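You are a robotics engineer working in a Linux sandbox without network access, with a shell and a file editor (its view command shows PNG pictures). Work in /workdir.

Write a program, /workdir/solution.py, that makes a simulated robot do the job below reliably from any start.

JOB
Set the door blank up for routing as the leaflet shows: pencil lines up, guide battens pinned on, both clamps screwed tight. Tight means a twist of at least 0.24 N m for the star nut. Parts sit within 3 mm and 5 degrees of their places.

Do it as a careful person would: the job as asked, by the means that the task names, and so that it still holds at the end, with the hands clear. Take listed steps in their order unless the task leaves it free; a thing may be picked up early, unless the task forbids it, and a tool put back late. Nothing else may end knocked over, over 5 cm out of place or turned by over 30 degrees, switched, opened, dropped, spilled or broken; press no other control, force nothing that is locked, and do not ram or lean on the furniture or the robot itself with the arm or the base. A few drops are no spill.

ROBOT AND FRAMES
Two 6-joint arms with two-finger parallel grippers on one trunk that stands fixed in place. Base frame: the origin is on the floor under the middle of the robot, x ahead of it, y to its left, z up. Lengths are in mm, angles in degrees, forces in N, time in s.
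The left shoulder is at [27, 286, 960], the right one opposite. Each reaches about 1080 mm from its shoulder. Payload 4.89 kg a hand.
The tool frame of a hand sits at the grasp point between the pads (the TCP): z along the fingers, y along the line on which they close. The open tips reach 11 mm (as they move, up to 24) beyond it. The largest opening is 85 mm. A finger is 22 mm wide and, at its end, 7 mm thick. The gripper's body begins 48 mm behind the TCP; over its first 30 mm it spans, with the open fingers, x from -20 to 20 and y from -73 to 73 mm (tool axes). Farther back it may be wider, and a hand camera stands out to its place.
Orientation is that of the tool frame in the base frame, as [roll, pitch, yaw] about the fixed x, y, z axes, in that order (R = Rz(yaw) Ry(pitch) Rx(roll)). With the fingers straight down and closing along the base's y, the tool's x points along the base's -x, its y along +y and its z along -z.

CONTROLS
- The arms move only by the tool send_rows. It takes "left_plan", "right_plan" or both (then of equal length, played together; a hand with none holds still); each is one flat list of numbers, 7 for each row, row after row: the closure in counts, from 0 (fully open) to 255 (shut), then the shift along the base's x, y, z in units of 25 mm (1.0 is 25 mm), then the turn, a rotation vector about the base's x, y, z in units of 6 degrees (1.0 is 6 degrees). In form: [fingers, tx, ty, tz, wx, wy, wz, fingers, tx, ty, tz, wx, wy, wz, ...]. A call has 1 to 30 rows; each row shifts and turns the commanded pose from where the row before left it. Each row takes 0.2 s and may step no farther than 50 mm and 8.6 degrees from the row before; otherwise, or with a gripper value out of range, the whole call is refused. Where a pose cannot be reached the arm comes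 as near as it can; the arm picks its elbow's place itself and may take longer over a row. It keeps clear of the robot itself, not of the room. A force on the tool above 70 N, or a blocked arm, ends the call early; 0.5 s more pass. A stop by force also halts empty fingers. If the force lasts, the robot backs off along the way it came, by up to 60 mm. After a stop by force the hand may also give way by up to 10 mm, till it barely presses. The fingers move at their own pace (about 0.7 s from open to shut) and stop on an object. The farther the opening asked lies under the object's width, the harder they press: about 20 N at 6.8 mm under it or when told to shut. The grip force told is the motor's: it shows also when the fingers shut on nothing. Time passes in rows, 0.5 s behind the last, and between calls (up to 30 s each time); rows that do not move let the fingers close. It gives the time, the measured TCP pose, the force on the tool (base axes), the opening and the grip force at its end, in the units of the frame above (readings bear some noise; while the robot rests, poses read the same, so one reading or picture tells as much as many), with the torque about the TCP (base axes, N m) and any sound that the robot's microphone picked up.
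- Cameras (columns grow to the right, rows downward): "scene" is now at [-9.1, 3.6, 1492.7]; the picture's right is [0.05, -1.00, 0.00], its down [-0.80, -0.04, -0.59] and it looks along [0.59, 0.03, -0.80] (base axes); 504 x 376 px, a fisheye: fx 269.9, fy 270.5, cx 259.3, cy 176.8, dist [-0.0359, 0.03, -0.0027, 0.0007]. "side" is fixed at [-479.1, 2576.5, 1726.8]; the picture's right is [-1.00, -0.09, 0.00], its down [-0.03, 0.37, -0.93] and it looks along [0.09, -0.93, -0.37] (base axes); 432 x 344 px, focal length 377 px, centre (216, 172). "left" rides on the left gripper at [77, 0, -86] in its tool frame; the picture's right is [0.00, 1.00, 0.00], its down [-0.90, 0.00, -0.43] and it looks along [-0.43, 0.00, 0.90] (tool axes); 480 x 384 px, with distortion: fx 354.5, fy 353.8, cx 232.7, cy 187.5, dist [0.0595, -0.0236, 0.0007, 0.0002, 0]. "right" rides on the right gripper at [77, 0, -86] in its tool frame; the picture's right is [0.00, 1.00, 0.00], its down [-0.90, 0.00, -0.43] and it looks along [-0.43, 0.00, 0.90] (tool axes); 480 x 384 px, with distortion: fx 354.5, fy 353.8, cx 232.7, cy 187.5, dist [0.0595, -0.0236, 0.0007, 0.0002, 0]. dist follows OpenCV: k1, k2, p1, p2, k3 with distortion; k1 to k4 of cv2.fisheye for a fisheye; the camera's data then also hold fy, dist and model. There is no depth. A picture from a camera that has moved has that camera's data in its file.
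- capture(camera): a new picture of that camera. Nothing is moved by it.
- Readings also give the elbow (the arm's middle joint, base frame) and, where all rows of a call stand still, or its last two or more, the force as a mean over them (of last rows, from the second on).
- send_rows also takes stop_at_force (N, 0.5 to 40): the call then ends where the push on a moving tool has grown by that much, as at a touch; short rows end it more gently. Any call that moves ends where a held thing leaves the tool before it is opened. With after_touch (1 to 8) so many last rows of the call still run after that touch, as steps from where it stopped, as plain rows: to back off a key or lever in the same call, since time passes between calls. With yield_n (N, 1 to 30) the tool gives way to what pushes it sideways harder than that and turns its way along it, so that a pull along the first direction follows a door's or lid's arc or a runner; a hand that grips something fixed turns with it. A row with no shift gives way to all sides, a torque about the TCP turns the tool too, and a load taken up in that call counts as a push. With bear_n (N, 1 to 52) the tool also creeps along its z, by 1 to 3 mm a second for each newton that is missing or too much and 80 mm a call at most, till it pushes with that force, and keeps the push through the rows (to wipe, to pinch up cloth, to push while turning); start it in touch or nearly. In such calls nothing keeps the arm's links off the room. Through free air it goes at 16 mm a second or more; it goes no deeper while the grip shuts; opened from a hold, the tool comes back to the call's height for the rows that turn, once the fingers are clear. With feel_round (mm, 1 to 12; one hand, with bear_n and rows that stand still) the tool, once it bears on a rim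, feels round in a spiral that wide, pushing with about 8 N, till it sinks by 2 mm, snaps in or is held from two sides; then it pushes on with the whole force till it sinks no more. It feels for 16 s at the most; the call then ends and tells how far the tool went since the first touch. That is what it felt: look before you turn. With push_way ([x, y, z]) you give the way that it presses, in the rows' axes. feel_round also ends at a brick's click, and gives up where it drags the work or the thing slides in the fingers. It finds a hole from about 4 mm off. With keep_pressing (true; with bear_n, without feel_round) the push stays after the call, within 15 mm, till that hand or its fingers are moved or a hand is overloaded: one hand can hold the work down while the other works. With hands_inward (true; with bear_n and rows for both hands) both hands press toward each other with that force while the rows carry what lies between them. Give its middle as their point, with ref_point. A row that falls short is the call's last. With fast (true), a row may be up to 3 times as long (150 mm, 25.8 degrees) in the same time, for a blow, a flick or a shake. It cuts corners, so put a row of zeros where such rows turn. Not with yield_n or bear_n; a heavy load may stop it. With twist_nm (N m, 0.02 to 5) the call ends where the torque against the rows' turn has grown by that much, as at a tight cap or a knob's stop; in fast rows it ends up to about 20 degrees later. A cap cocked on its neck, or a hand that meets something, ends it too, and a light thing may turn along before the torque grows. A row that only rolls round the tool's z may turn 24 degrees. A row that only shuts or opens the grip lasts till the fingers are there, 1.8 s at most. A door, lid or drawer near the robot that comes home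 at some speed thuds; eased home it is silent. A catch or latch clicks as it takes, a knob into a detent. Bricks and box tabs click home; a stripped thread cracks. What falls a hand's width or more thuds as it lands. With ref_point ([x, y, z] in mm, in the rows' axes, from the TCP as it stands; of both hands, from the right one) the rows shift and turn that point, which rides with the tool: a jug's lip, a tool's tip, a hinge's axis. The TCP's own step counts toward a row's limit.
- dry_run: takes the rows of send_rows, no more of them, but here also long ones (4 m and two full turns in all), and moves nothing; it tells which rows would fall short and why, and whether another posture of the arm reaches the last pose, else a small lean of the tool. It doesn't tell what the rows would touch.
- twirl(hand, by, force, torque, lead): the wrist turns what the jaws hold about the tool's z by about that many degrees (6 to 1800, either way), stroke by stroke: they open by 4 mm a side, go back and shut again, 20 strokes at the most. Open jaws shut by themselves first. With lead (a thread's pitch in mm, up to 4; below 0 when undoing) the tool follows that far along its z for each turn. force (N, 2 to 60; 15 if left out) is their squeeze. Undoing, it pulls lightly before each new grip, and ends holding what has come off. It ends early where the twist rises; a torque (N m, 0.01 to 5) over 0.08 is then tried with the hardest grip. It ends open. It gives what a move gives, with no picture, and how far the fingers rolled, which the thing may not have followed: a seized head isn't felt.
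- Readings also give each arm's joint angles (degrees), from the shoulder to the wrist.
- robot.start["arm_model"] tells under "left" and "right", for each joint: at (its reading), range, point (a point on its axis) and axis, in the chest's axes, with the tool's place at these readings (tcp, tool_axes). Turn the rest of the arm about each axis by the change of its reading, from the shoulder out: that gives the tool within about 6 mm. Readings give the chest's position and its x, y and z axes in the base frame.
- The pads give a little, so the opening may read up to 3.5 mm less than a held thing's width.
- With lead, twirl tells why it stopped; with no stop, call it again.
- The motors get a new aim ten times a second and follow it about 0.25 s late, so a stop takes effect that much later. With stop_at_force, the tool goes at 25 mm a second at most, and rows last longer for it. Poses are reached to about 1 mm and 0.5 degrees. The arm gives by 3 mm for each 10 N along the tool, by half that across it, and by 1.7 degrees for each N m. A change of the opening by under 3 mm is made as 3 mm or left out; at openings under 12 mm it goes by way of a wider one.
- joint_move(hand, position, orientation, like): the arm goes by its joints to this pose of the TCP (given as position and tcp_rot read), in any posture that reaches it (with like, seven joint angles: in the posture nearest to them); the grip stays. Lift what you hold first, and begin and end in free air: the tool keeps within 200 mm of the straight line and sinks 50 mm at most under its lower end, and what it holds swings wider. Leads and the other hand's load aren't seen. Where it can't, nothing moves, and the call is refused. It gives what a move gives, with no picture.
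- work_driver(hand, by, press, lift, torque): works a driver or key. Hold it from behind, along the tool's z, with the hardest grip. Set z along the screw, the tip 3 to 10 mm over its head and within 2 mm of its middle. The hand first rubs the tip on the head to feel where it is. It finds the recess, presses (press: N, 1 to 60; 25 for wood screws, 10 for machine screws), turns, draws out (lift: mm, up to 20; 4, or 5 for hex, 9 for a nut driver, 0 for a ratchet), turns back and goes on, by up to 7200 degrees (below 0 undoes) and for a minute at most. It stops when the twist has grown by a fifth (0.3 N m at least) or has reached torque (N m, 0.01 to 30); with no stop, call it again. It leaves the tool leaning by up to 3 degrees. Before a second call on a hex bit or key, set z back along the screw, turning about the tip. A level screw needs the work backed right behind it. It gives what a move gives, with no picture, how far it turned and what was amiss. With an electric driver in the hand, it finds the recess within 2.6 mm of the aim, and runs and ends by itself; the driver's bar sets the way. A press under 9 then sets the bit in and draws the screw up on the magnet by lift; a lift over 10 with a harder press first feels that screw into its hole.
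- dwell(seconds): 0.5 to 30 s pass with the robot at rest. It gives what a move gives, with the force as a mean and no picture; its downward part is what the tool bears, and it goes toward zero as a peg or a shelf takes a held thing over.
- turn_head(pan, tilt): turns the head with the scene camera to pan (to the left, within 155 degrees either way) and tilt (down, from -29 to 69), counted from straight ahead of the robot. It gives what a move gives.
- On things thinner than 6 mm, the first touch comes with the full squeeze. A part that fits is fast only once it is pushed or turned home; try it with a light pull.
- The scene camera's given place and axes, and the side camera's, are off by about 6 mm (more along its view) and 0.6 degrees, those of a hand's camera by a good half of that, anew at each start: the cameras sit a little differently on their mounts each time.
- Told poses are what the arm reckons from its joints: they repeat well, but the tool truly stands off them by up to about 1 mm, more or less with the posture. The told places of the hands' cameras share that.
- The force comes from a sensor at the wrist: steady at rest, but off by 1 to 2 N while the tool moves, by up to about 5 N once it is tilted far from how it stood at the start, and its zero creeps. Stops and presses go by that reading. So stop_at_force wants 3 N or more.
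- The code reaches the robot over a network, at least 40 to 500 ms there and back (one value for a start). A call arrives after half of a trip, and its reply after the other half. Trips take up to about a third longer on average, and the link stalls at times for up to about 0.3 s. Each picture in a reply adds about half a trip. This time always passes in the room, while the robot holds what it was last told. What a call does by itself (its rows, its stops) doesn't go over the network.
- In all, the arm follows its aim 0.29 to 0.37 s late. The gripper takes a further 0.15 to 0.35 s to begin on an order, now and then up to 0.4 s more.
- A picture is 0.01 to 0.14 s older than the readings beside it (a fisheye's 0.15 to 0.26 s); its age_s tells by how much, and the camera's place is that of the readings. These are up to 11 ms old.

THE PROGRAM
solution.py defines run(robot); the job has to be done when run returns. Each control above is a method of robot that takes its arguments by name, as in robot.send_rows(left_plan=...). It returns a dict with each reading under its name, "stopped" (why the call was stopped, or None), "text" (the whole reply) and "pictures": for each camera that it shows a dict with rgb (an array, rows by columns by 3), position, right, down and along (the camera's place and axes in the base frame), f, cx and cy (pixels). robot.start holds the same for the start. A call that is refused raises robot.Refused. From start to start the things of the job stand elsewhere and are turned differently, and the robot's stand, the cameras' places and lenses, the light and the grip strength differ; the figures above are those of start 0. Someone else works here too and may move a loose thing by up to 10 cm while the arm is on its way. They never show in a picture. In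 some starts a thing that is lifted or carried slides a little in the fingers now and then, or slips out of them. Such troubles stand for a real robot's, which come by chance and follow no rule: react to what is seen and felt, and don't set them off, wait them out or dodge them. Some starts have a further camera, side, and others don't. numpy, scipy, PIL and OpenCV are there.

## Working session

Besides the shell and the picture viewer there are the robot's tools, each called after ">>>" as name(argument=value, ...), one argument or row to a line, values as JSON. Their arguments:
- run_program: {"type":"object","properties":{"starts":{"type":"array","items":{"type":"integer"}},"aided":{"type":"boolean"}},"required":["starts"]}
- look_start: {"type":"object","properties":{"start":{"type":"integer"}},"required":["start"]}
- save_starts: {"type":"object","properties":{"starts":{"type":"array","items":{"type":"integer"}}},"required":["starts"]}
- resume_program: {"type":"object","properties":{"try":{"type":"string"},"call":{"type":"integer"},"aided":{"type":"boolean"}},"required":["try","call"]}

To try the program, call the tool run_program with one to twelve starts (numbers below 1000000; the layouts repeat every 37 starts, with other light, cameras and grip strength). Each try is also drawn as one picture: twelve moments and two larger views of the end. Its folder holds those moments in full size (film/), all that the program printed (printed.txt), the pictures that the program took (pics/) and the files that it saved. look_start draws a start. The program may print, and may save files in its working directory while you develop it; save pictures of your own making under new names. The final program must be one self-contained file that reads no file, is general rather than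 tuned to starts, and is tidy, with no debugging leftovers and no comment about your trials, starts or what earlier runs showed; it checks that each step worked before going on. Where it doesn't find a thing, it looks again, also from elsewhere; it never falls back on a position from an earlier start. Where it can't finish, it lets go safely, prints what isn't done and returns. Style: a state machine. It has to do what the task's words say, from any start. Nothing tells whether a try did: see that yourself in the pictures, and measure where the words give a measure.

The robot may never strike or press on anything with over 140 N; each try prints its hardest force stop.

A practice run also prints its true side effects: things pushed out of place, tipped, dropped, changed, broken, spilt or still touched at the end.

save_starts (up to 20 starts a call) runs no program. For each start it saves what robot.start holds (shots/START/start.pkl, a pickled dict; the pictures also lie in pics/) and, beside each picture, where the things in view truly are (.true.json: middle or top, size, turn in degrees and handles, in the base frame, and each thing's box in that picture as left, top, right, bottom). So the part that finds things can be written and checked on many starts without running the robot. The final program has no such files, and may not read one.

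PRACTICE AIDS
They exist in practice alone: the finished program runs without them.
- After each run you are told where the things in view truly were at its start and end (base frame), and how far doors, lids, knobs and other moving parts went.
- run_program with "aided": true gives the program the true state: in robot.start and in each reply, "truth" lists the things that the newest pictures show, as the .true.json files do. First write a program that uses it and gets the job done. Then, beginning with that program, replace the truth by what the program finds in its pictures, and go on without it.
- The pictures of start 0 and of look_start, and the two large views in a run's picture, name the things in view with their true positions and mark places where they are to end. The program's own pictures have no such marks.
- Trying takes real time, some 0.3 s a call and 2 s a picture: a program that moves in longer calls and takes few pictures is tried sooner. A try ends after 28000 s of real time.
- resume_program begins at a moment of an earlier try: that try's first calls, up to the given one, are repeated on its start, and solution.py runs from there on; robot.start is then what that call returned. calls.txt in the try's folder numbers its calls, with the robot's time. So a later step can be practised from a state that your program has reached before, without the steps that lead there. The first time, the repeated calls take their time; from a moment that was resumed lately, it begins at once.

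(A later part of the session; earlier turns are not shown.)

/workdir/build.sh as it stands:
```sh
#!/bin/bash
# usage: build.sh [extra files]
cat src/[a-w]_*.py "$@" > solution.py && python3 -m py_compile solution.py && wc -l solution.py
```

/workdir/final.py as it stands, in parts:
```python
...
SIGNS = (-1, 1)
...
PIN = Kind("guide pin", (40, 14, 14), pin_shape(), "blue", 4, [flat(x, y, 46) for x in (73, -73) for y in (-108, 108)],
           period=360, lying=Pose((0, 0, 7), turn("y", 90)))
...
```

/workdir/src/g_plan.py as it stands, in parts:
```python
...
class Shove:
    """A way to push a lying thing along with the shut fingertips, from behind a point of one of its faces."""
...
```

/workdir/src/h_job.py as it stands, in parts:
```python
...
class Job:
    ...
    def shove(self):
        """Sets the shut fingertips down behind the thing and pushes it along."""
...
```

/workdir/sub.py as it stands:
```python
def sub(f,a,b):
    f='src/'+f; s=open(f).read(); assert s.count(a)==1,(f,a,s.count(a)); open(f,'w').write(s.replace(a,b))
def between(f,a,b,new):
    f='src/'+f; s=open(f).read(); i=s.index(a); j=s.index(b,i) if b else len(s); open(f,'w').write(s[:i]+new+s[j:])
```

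```bash
cd /workdir && wc -l src/*.py && cat src/g_plan.py
```

```text
   178 src/a_core.py
    55 src/b_arm.py
   249 src/c_view.py
   186 src/d_parts.py
   169 src/e_bench.py
   425 src/f_find.py
   301 src/g_plan.py
   559 src/h_job.py
    70 src/x_exp.py
     1 src/y_resume.py
    21 src/z_drop.py
     2 src/z_survey.py
    15 src/z_try.py
  2231 total


# ---------------------------------------------------------------- choosing grips

HOVER = 42.0
ROOM_COST = {8: 0.0, 4: 0.3, 2: 1.5, 1: 4.0, 0: np.inf}

# The way into a seat, as (shift toward the jig's middle, height) of the part; the last is where it is let go.
WAYS_IN = {STRIP: ((2.5, 48), (2.5, 14), (0, 14), (0, 0)),
           DOOR: ((0, 29), (0, 0)),
           LONG: ((2.5, 17), (2.5, 0.5), (-1.4, 0.5)),
           SHORT: ((-2.0, 14), (-2.0, 6), (0.5, 6), (0.5, 0)),
           PIN: ((0, 31), (0, 11)),
           BAR: ((0, 34), (0, 0)),
           NUT: ((0, 22), (0, 10))}


class Grip:
    """A way to hold a thing, given by the point between the fingertips as the thing lies.

    A direct grip serves to seat the part or, where it has fallen over, to right it."""

    def __init__(self, kind, x, y, low, angles, width, cost, direct, slack=((18, 0), (11, 0.3), (6, 1.5)), roll=0):
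        yaw, tilt, skew = angles
        self.slack = ((8, 0.3),) if skew else slack
        rise = 11 * abs(np.sin(np.radians(tilt))) + (width / 2 + 11.5) * abs(np.sin(np.radians(skew)))
        tool = hand_pose((x, y, low + rise), yaw, tilt, skew)
        self.pose = flat(0, 0, 0, roll) * kind.lying.inv() * tool.moved(-tip_reach(width) * tool.R[:, 2])
        self.width, self.direct = width, direct
        self.cost, self.family = cost + abs(skew) * 0.4, self


class Shove:
    """A way to push a lying thing along with the shut fingertips, from behind a point of one of its faces."""

    GAP = 4.5
    width, slack = 0, ((0, 0),)

    def __init__(self, kind, point, inward, steer, aside, yaw, tilt, skew):
        way, across, _ = turn("z", inward + steer).T
        tool = hand_pose(aside * across, inward + steer + yaw, tilt, skew) * Pose((0, 0, -tip_reach(0)))
        skin = tool(hand_skin(0)[0])
        lift = max(point[2] - skin[np.abs(skin @ across) < 3.6, 2].min(initial=99), 0.8 - skin[:, 2].min())
        depth = kind.size[2] - lift - skin[:, 2]
        self.central = all((skin[depth > 2.2] @ across * side > 1).any() for side in SIGNS)
        lead = (skin[depth > 0] @ way).max(initial=-99) + self.GAP + abs(steer) / 10
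        self.pose = kind.lying.inv() * tool.moved((*point[:2], lift) - lead * way)
        self.way, self.steer = kind.lying.R.T @ way, steer
        self.swing = kind.lying.inv() * flat(*point, steer) * flat(*point).inv() * kind.lying
        self.cost, self.family = (tilt / 35) ** 2 + abs(skew) / 12 + abs(aside) / 3 + abs(steer) / 15, (kind, inward)


TILTS = [(tilt, (tilt / 18) ** 2) for tilt in (0, 8, 15, 22, 30, 38, 45, -8, -15, -22, -30, -40)]


def pin_grips():
    """By the head from behind, which seats it; else across, end to end, by the head's two faces, or standing."""
    found = [Grip(PIN, 7 - 11 * np.cos(np.radians(tilt)), 0, 0.3, (0, tilt, 0), 14, abs(tilt + 45) / 10, True)
             for tilt in (-45, -38, -52)]
    found += [Grip(PIN, x, 0, 1.5, (yaw, tilt, 0), 14 if x > -10 else 6, cost + extra, False)
              for x, extra in ((7, 0), (12, 1), (2, 1), (16, 1.8), (-2, 1.8), (-14, 2), (-20, 2.5), (-26, 3.5))
              for yaw in (0, 180) for tilt, cost in TILTS if abs(tilt) < 25]
    endwise = [(-6, y, 1.8, 0, 40, 3 + y / 4) for y in (0, 4)] + [(7, 14.6, 1.8, 0, 14, 6)]
    endwise += [(7, y, 9.7 - 0.44 * skew, skew, 14, 3 + y / 4) for y in (0, 4, 7, 9) for skew in (0, 6, 12)]
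    found += [Grip(PIN, x, side * y, low, (way * 90, 0, way * skew), width, cost + extra, False, roll=roll)
              for x, y, low, skew, width, extra in endwise for side in SIGNS for way in SIGNS
              for roll, cost in TILTS if abs(roll) < 35]
    return found + [Grip(PIN, x, 0, low, (yaw, tilt * np.cos(np.radians(yaw)), 0), 14, 2 + x / 5, False)
                    for x, low in ((3, -4), (6, -4), (3, 0), (6, 0)) for yaw in (0, 180) for tilt in (-65, -85)]


def slat_grips(kind):
    """Across a strip, batten or bar, anywhere along it."""
    length, width, height = kind.size
    least, most = {LONG: 38, SHORT: 5}.get(kind, 0), length / 2 + (3 if kind.period == 180 else -30)
    offsets = [offset for offset in least + 12 * np.arange(-15, 15) if abs(offset) < most]
    return [Grip(kind, -offset, 0, max(1.8, height - 23), (yaw, tilt, skew), width, cost + (offset / (length / 4)) ** 2,
                 kind in ORDER and skew == 0 and -25 < tilt < 35 and least <= offset < min(least + 38, length / 2 - 12))
            for offset in offsets for yaw in range(0, kind.period, 180) for tilt, cost in TILTS for skew in (0, 7, -7, 13, -13)]


def righting_grips(kind):
    """Grips that leave the wrist enough swing to turn a fallen part back."""
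    length, width, height = kind.size
    if kind.proper is NUT:
        return [Grip(kind, -8, 0, 1.0, (0, -62, 0), 34.8, 0, True)]
    if height > width:
        return [Grip(kind, x * length, 0, height - 11, (yaw, tilt, 0), width, cost + 4 * abs(x), True)
                for x in (0, 0.15, -0.15) for yaw in (0, 180) for tilt, cost in TILTS if abs(tilt) < 20]
    return [Grip(kind, length / 2 - 38, 0, 1.8, (0, -50, 0), width, 0, True)]


@lru_cache(maxsize=None)
def grips(kind):
    """All grips for a kind, the best first."""
    if kind is DOOR:
        found = [Grip(kind, 0, 0, 2.0, (90, tilt, 0), 28, cost, True, ((14.5, 0),)) for tilt, cost in TILTS if abs(tilt) < 25]
    elif kind.proper is NUT:
        found = [Grip(kind, 0, 0, max(2.0, 7 - abs(tilt) / 5) if kind is NUT else 1.5, (0, tilt, 0), 34.8, cost,
                      kind is NUT and tilt == 0) for tilt, cost in TILTS]
    else:
        found = pin_grips() if kind is PIN else slat_grips(kind)
    return sorted(found + ([] if kind in ORDER else righting_grips(kind)), key=lambda grip: grip.cost)


@lru_cache(maxsize=None)
def shoves(kind):
    """All shoves for a kind, the best first. A pin rolls sideways, so it is pushed on its head's top or hooked under it."""
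    length, width, _ = kind.size
    if kind is PIN:
        faces = [((14, 0, 1.5), 180, steer) for steer in (0, 12, -12, 24, -24)] + [((0, 0, 9.7), 0, steer) for steer in (0, 12, -12)]
    else:
        faces = [((-length / 2, 0, 1.4), 0, 0), ((0, -width / 2, 1.4), 90, 0)]
    stances = [(yaw, sign * tilt, 0) for yaw, sign in ((0, 1), (180, -1)) for tilt in (0, -15, -30, -45)]
    stances += [(sign * 90, tilt, sign * skew) for sign in SIGNS for tilt in (0, 4, -4, 8, -8, 15, -15, 30, -30, 45, -45)
                for skew in (0, 14, -20, 22, 30, -32)]
    found = [Shove(kind, np.array(point), inward, steer, aside, *angles) for point, inward, steer in faces
             for aside in (0, 3, -3, 6, -6, 8, -8, 9.5, -9.5) for angles in stances]
    return sorted((shove for shove in found if shove.central), key=lambda shove: shove.cost)


def variants(kind, pose):
    """The poses that look the same."""
    round_thing = kind is PIN and pose.lean < 50 or kind is NUT and pose.lean > 20
    return [pose * flat(0, 0, 0, yaw) for yaw in range(0, 360, 20 if round_thing else kind.period)]


def hold_cost(relief, hand, tool, grip, hover=HOVER):
    """How tight the tool pose is for the open hand (infinite if it won't do), and the best opening for it."""
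    if not (relief.reaches(hand, tool) and relief.reaches(hand, tool.raised(hover))):
        return np.inf, None
    reach, roll, _ = posture(hand, tool)
    strain = max(0.0, 12 - reach) / 12 + (roll / 200) ** 2 + max(0.0, 130 - tool.lean) / 5
    return min((strain + cost + ROOM_COST[relief.room(tool, grip.width + slack)], grip.width + slack)
               for slack, cost in grip.slack)


class Move:
    """One thing taken by one hand to its seat or, with no seat, carried or pushed to a free place on the table."""

    def __init__(self, cost, hand, thing, source, grip, opening):
        self.cost, self.hand, self.thing, self.grip = cost, hand, thing, grip
        self.opening = self.release = opening
        self.twist = thing.pose.inv() * source
        self.target = self.seat = self.distance = self.way = None
        self.placed = False

    @property
    def source(self):
        return self.thing.pose * self.twist

    @property
    def tool(self):
        return self.source * self.grip.pose

    def shoved(self, distance):
        """The shift of a shove that goes so far, and the thing's pose after it."""
        shift = distance * unit(self.source.R @ self.grip.way * [1, 1, 0])
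        return shift, (self.source * self.grip.swing).moved(shift)


def picks(relief, thing, options, leeway=1.0):
    """Ways to get at the thing with these grips, from the best to those that cost so much more."""
    found, bound = [], np.inf
    for grip in options:
        if grip.cost > bound:
            break
        for hand, source in itertools.product(HANDS, variants(thing.kind, thing.pose)):
            cost, opening = hold_cost(relief, hand, source * grip.pose, grip)
            cost += grip.cost + 1.5 * relief.bench.failed_grips[grip.family]
            if np.isfinite(cost):
                found.append(Move(cost, hand, thing, source, grip, opening))
                bound = min(bound, cost + leeway)
    return sorted((move for move in found if move.cost <= bound), key=lambda move: move.cost)


def seating_move(relief, thing, seat):
    """The best way to take the thing straight to its seat; the target is given in the jig's frame."""
    kind, moves = thing.kind, []
    top, low = WAYS_IN[kind][0][1], WAYS_IN[kind][-1][1]
    for move in picks(relief, thing, [grip for grip in grips(kind) if grip.direct], np.inf):
        if moves and move.cost > min(other.cost for other in moves):
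            break
        ends = [(*hold_cost(relief, move.hand, (relief.bench.jig * target).raised(low) * move.grip.pose, move.grip, top - low + 10),
                 target) for target in variants(kind, seat)]
        cost, move.release, move.target = min(ends, key=lambda end: end[0])
        move.cost, move.seat = move.cost + cost, seat
        moves += [move] * bool(np.isfinite(cost))
    return min(moves, key=lambda move: move.cost, default=None)


def free_places(relief, kind, near):
    """Poses on the open table with room round the thing, those along its front and near a pose first."""
    bench = relief.bench
    skin = box_skin(*zip(kind.skin.min(0) - 12, kind.skin.max(0) + 12), 12.0)
    middle = (bench.front + bench.jig.p[0] - JIG.size[0] / 2) / 2
    spots = itertools.product((0, 20, -20, 90, 160, 230), bench.jig.p[1] + np.arange(-400, 401, 40),
                              range(0, max(kind.period, 180), 45))
    for dx, y, yaw in sorted(spots, key=lambda s: abs(s[0] - 5) * 3 + abs(s[1] - near.p[1]) + 30 * (s[2] % 90 > 0)):
        pose = flat(middle + dx, y, bench.table, yaw) * kind.lying
        footprint = pose(skin) * [1, 1, 0] + UP * (bench.table + 1)
        if footprint[:, 0].min() > bench.front + 10 and relief.gap(footprint, 8) > 0:
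            yield pose


def righting_way(bench, kind, place, grip):
    """Tool poses that set a fallen part down on a place, turned far enough to come to lie better.

    An upturned batten goes end over end: its far end trails on the table while it swings between the pads."""
    length, width, height = kind.size
    if kind.proper is NUT or height > width:
        goal = resting(bench, place * kind.righted * grip.pose, grip)
        return [goal.raised(20), goal]
    way = []
    for angle in range(20, 91, 10):
        sin, cos = np.sin(np.radians(angle)), np.cos(np.radians(angle))
        pivot = (length / 2 + (90 - angle) / 4 - (length - 30) * sin, 0, (length - 30) * cos + 14 * sin)
        way.append(place * hand_pose(pivot, 0, np.interp(angle, (45, 90), (60, 25))) * Pose((0, 0, 9 - tip_reach(width))))
    return [way[0].raised(15)] + way[1:]


def righting_move(relief, thing):
    """A way to turn a part that has fallen over and to lay it on a free place."""
    kind, plans = thing.kind, []
    starts = picks(relief, thing, [grip for grip in grips(kind) if grip.direct and thing.pose.lean < 8], 2.0)[:6]
    for rank, place in enumerate(itertools.islice(free_places(relief, kind.proper, thing.pose), 24 if starts else 0)):
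        for move, target in itertools.product(starts, variants(kind.proper, place)):
            way = righting_way(relief.bench, kind, target, move.grip)
            cost, release = hold_cost(relief, move.hand, way[-1], move.grip)
            if all(relief.reaches(move.hand, tool, 8.0) and relief.room(tool, move.grip.width) > 2 for tool in way):
                plans.append((move.cost + cost + 0.05 * rank, move, target, way, release))
    cost, move, *plan = min(plans, key=lambda plan: plan[0], default=(np.inf, None))
    if not np.isfinite(cost):
        return None
    move.cost, (move.target, move.way, move.release) = cost, plan
    return move


def direct_move(relief, thing, seat):
    return seating_move(relief, thing, seat) if thing.kind in ORDER else righting_move(relief, thing)


def staging_move(relief, thing, seat):
    """A way to lay the thing down where a direct grip can be had."""
    kind, bench, plans = thing.kind, relief.bench, []
    starts = picks(relief, thing, grips(kind))[:4]
    for place in itertools.islice(free_places(relief, kind, thing.pose), 150 if starts else 0):
        options = [(move.cost + hold_cost(relief, move.hand, resting(bench, target * move.grip.pose, move.grip), move.grip)[0],
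                    move, target)
                   for move in starts for target in variants(kind, place)]
        cost, move, target = min(options, key=lambda option: option[0])
        onward = np.isfinite(cost) and direct_move(relief, Thing(kind, place), seat)
        if onward:
            plans.append((cost + onward.cost + 0.05 * len(plans), move, target))
        if len(plans) == 8:
            break
    if not plans:
        return None
    cost, move, move.target = min(plans, key=lambda plan: plan[0])
    move.cost = cost + 2
    return move


def resting(bench, tool, grip):
    """The tool's pose, raised if the fingers would stand in the table."""
    return tool.raised(max(0.0, bench.table + 0.6 - tool(hand_skin(round(grip.width))[0])[:, 2].min()))


def shoving_move(relief, thing):
    """A way to push the thing to where the fingers get round it, else a good way from where it lies."""
    kind, groups, plans = thing.kind, defaultdict(list), []
    core = np.vstack([SHANK[5:], box_skin((-4, 4), (-4, 4), (1, 13), 4.0)]) if kind is PIN else box_skin(*np.outer(kind.size[:2] / 2 - (3, 9), SIGNS), (2, 2), 6.0)
    for move in picks(relief, thing, shoves(kind), np.inf):
        groups[tuple(move.shoved(100)[0].round())].append(move)
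    for able in groups.values():
        for distance in range(10, 181, 10):
            shift, pose = able[0].shoved(distance)
            able = [m for m in able[:30] if np.isfinite(hold_cost(relief, m.hand, m.tool.moved(shift), m.grip)[0])]
            if not able or relief.gap(pose(core), 1) < 0 or pose(core)[:, 0].min() < relief.bench.front + 20:
                break
            onward = distance % 20 == 0 and picks(relief, Thing(kind, pose), grips(kind), 0.0)
            outlook = onward[0].cost if onward else 30 - min(distance, 60) / 6
            plans.append((able[0].cost + outlook + distance / 80, able[0], distance))
            if onward and onward[0].cost < 0.7:
                break
    if not plans:
        return None
    cost, move, move.distance = min(plans, key=lambda plan: plan[0])
    move.cost = cost + 5
    return move


def best_move(bench, things, seat, aside=False):
    """The best move toward filling the seat with one of these things, or toward setting one aside."""
    reliefs = [(Relief(bench.without(thing)), thing) for thing in things]
    moves = [] if aside else [direct_move(*pair, seat) for pair in reliefs]
    if all(move is None or move.cost > 6 for move in moves):
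        moves += [staging_move(*pair, seat) for pair in reliefs]
    if all(move is None or move.cost > 7 for move in moves):
        moves += [shoving_move(*pair) for pair in reliefs]
    return min(filter(None, moves), key=lambda move: move.cost, default=None)
```

```bash
cd /workdir && cat t49.py && echo ------- && cat t26.py && echo ------ && cat t54.py
```

```text
exec(open('dev.py').read())
import time
R='runs/029_start146'
for c in (325,343,361,367,386):
    b=load_bench(R,call=c); t=b.loose(PIN)[0]
    for n in range(5):
        t0=time.time(); m=best_move(b,[t],PIN.seats[2])
        if m is None: print('FAIL'); break
        print(c,t.pose,type(m.grip).__name__,m.hand,'%.1f'%m.cost,stance(m.tool).round(),m.distance,m.distance and m.shoved(m.distance)[0].round(),m.grip.width,b.screens(t,m.tool.raised(HOVER)),'%.0fs'%(time.time()-t0))
        if not m.distance: break
        t.pose=m.shoved(m.distance)[1]; b.failed_grips[m.grip.family]+=1
-------
exec(open('dev.py').read())
import sys,time
def plan_all(b):
    log=[]
    for k in ORDER:
        for seat in k.seats:
            for n in range(4):
                if not b.loose(k): break
                m=best_move(b,b.loose(k),seat)
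                if m is None: log.append('FAIL %s %s'%(k.name,[(t.pose.p.round()[:2],round(t.pose.yaw)) for t in b.loose(k)])); b.things.remove(b.loose(k)[0]); break
                st=stance(m.tool).round(); 
                if m.seat is None or m.cost>4: log.append('%s%s:%s c%.1f t%d s%d o%d'%('>%d/%d/%d'%(m.grip.family[1],m.grip.steer,m.distance) if m.distance else '~' if m.seat is None else '',k.name.split()[-1 if k not in(LONG,SHORT,DOOR) else 0],m.hand[0],m.cost,st[1],st[2],m.opening))
                if m.seat is None: m.thing.pose=m.target or m.shoved(m.distance)[1]; continue
                if k is DOOR: b.things.append(Thing(REST,m.thing.pose.at_height(740)))
                m.thing.pose=b.jig*m.target; m.thing.seat=seat; break
    return log
if __name__=='__main__':
  ims=[]
  for R in sorted(glob.glob('runs/014_*'),key=lambda r:int(r.split('start')[1])):
    b=load_bench(R,call=min(pickle.loads(zlib.decompress(open(R+'/snaps.pkl','rb').read()))[0])); t0=time.time()
    im=mapimg(b); cv2.putText(im,R.split('start')[1],(5,25),0,.8,(255,255,255),2); ims.append(cv2.resize(im,None,fx=.7,fy=.7,interpolation=cv2.INTER_AREA))
    log=plan_all(b); print(R,'%.0fs'%(time.time()-t0),' | '.join(log),flush=True)
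  grid(ims,'v/a.png',3)
------
exec(open('dev.py').read())
R='runs/029_start146'
b=load_bench(R,call=367); t=b.loose(PIN)[0]; rel=Relief(b.without(t))
SS=[]
for (pt,inw) in (((14,0,1.5),180),((14,0,6),180),((0,0,9.7),0)):
  for steer in (0,12):
    for aside in (6,8,9.5,11,13,-6,-8,-9.5,-11,-13):
      for sign in (1,-1):
        for tilt in (0,4,8,12,16,22,-4,-8,-12,-16,-22):
          for skew in (0,14,22,30,38,-14,-22,-30,-38):
            SS.append(((pt[2],inw,steer,aside,tilt*sign,skew),Shove(PIN,np.array(pt),inw,steer,aside,sign*90,tilt,sign*skew))) if sign==1 else None
for y,yaw in ((61,77),(35,88),(35,78),(0,88),(-40,88)):
    pose=pin_pose((951.2+(90-yaw)*.2,y,747.4),yaw,0); out=[]
    for c,g in SS:
        tool=pose*g.pose; way=pose.R@g.way
        for h in HANDS:
            if rel.reaches(h,tool) and rel.room(tool,0):
                d=0
                while d<120 and np.isfinite(hold_cost(rel,h,tool.moved((d+10)*way),g)[0]): d+=10
                out.append((d,-abs(c[3]),rel.room(tool,0),h,c,g.central,stance(tool).round(),way[:2]))
    print(y,yaw,len(out))
    for o in sorted(out,key=lambda o:o[:3],reverse=True)[:7]: print('  ',*o)
```

```bash
cd /workdir && cat sub.py && cp src/g_plan.py g_plan.bak && cat > e1.py <<'EOF'
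from sub import *
sub('g_plan.py','''        self.central = all((skin[depth > 2.2] @ across * side > 1).any() for side in SIGNS)
''','''        self.cover = min((skin[depth > 2.2] @ across * side).max(initial=-99) for side in SIGNS)
''')
sub('g_plan.py','''        self.cost, self.family = (tilt / 35) ** 2 + abs(skew) / 12 + abs(aside) / 3 + abs(steer) / 15, (kind, inward)
''','''        self.cost = (tilt / 35) ** 2 + abs(skew) / 12 + abs(aside) / 3 + (steer / 12) ** 2 + max(0.0, 1 - self.cover)
        self.family = (kind, inward)
''')
between('g_plan.py','''    if kind is PIN:
        faces = [((14, 0, 1.5)''','''def variants''','''    if kind is PIN:
        faces = [((14, 0, z), 180, steer) for z in (1.5, 6) for steer in (0, 12, -12)] + [((0, 0, 9.7), 0, steer) for steer in (0, 12, -12)]
    else:
        faces = [((-length / 2, 0, 1.4), 0, 0), ((0, -width / 2, 1.4), 90, 0)]
    stances = [(yaw, sign * tilt, 0) for yaw, sign in ((0, 1), (180, -1)) for tilt in (0, -15, -30, -45)]
    stances += [(sign * 90, tilt, sign * skew) for sign in SIGNS for tilt in (0, 4, -4, 8, -8, 15, -15, 30, -30, 45, -45)
                for skew in (0, 14, -20, 22, 30, -32, 38, -38)]
    found = [Shove(kind, np.array(point), inward, steer, aside, *angles) for point, inward, steer in faces
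             for aside in (0, 3, -3, 6, -6, 8, -8, 9.5, -9.5, 11, -11, 13, -13) for angles in stances]
    return sorted((shove for shove in found if shove.cover > (-2.5 if kind is PIN else 1)), key=lambda shove: shove.cost)


''')
EOF
python3 e1.py && ./build.sh src/x_exp.py && sed -n '/def shoves/,/def variants/p' src/g_plan.py && time python3 t49.py
```

```text
def sub(f,a,b):
    f='src/'+f; s=open(f).read(); assert s.count(a)==1,(f,a,s.count(a)); open(f,'w').write(s.replace(a,b))
def between(f,a,b,new):
    f='src/'+f; s=open(f).read(); i=s.index(a); j=s.index(b,i) if b else len(s); open(f,'w').write(s[:i]+new+s[j:])
2193 solution.py
def shoves(kind):
    """All shoves for a kind, the best first. A pin rolls sideways, so it is pushed on its head's top or hooked under it."""
    length, width, _ = kind.size
    if kind is PIN:
        faces = [((14, 0, z), 180, steer) for z in (1.5, 6) for steer in (0, 12, -12)] + [((0, 0, 9.7), 0, steer) for steer in (0, 12, -12)]
    else:
        faces = [((-length / 2, 0, 1.4), 0, 0), ((0, -width / 2, 1.4), 90, 0)]
    stances = [(yaw, sign * tilt, 0) for yaw, sign in ((0, 1), (180, -1)) for tilt in (0, -15, -30, -45)]
    stances += [(sign * 90, tilt, sign * skew) for sign in SIGNS for tilt in (0, 4, -4, 8, -8, 15, -15, 30, -30, 45, -45)
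                for skew in (0, 14, -20, 22, 30, -32, 38, -38)]
    found = [Shove(kind, np.array(point), inward, steer, aside, *angles) for point, inward, steer in faces
             for aside in (0, 3, -3, 6, -6, 8, -8, 9.5, -9.5, 11, -11, 13, -13) for angles in stances]
    return sorted((shove for shove in found if shove.cover > (-2.5 if kind is PIN else 1)), key=lambda shove: shove.cost)


def variants(kind, pose):
325 (952.2, 54.2, 747.4; yaw 73.21, lean 90.00) Shove left 18.1 [ -5.   8. -22.] 120 [ 10. 120.  -0.] 0 True 9s
325 (962.2, 173.8, 747.4; yaw 85.21, lean 90.00) Grip left 2.0 [ 85. -38.   0.] None None 14 False 0s
343 (951.5, 54.2, 747.6; yaw 74.76, lean 90.00) Shove left 20.2 [ -3.   8. -22.] 120 [  7. 120.  -0.] 0 True 5s
343 (958.3, 174.1, 747.6; yaw 86.76, lean 90.00) Grip left 1.6 [ 87. -38.   0.] None None 14 False 0s
361 (953.2, 54.1, 747.5; yaw 80.91, lean 90.00) Grip left 10.5 [-9. 15. -0.] None None 14 True 6s
367 (952.4, 54.0, 747.3; yaw 75.50, lean 90.00) Shove left 20.2 [ -2.   8. -22.] 120 [  5. 120.   0.] 0 True 4s
367 (957.6, 173.9, 747.3; yaw 87.50, lean 90.00) Grip left 1.6 [ 88. -38.   0.] None None 14 False 0s
386 (951.3, 54.2, 747.5; yaw 73.97, lean 90.00) Shove left 20.6 [ -4.   8. -30.] 120 [  8. 120.   0.] 0 True 6s
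386 (959.8, 173.9, 747.5; yaw 85.97, lean 90.00) Grip left 1.6 [ 86. -38.   0.] None None 14 False 0s
real	0m31.117s
user	0m31.137s
sys	0m0.147s
```

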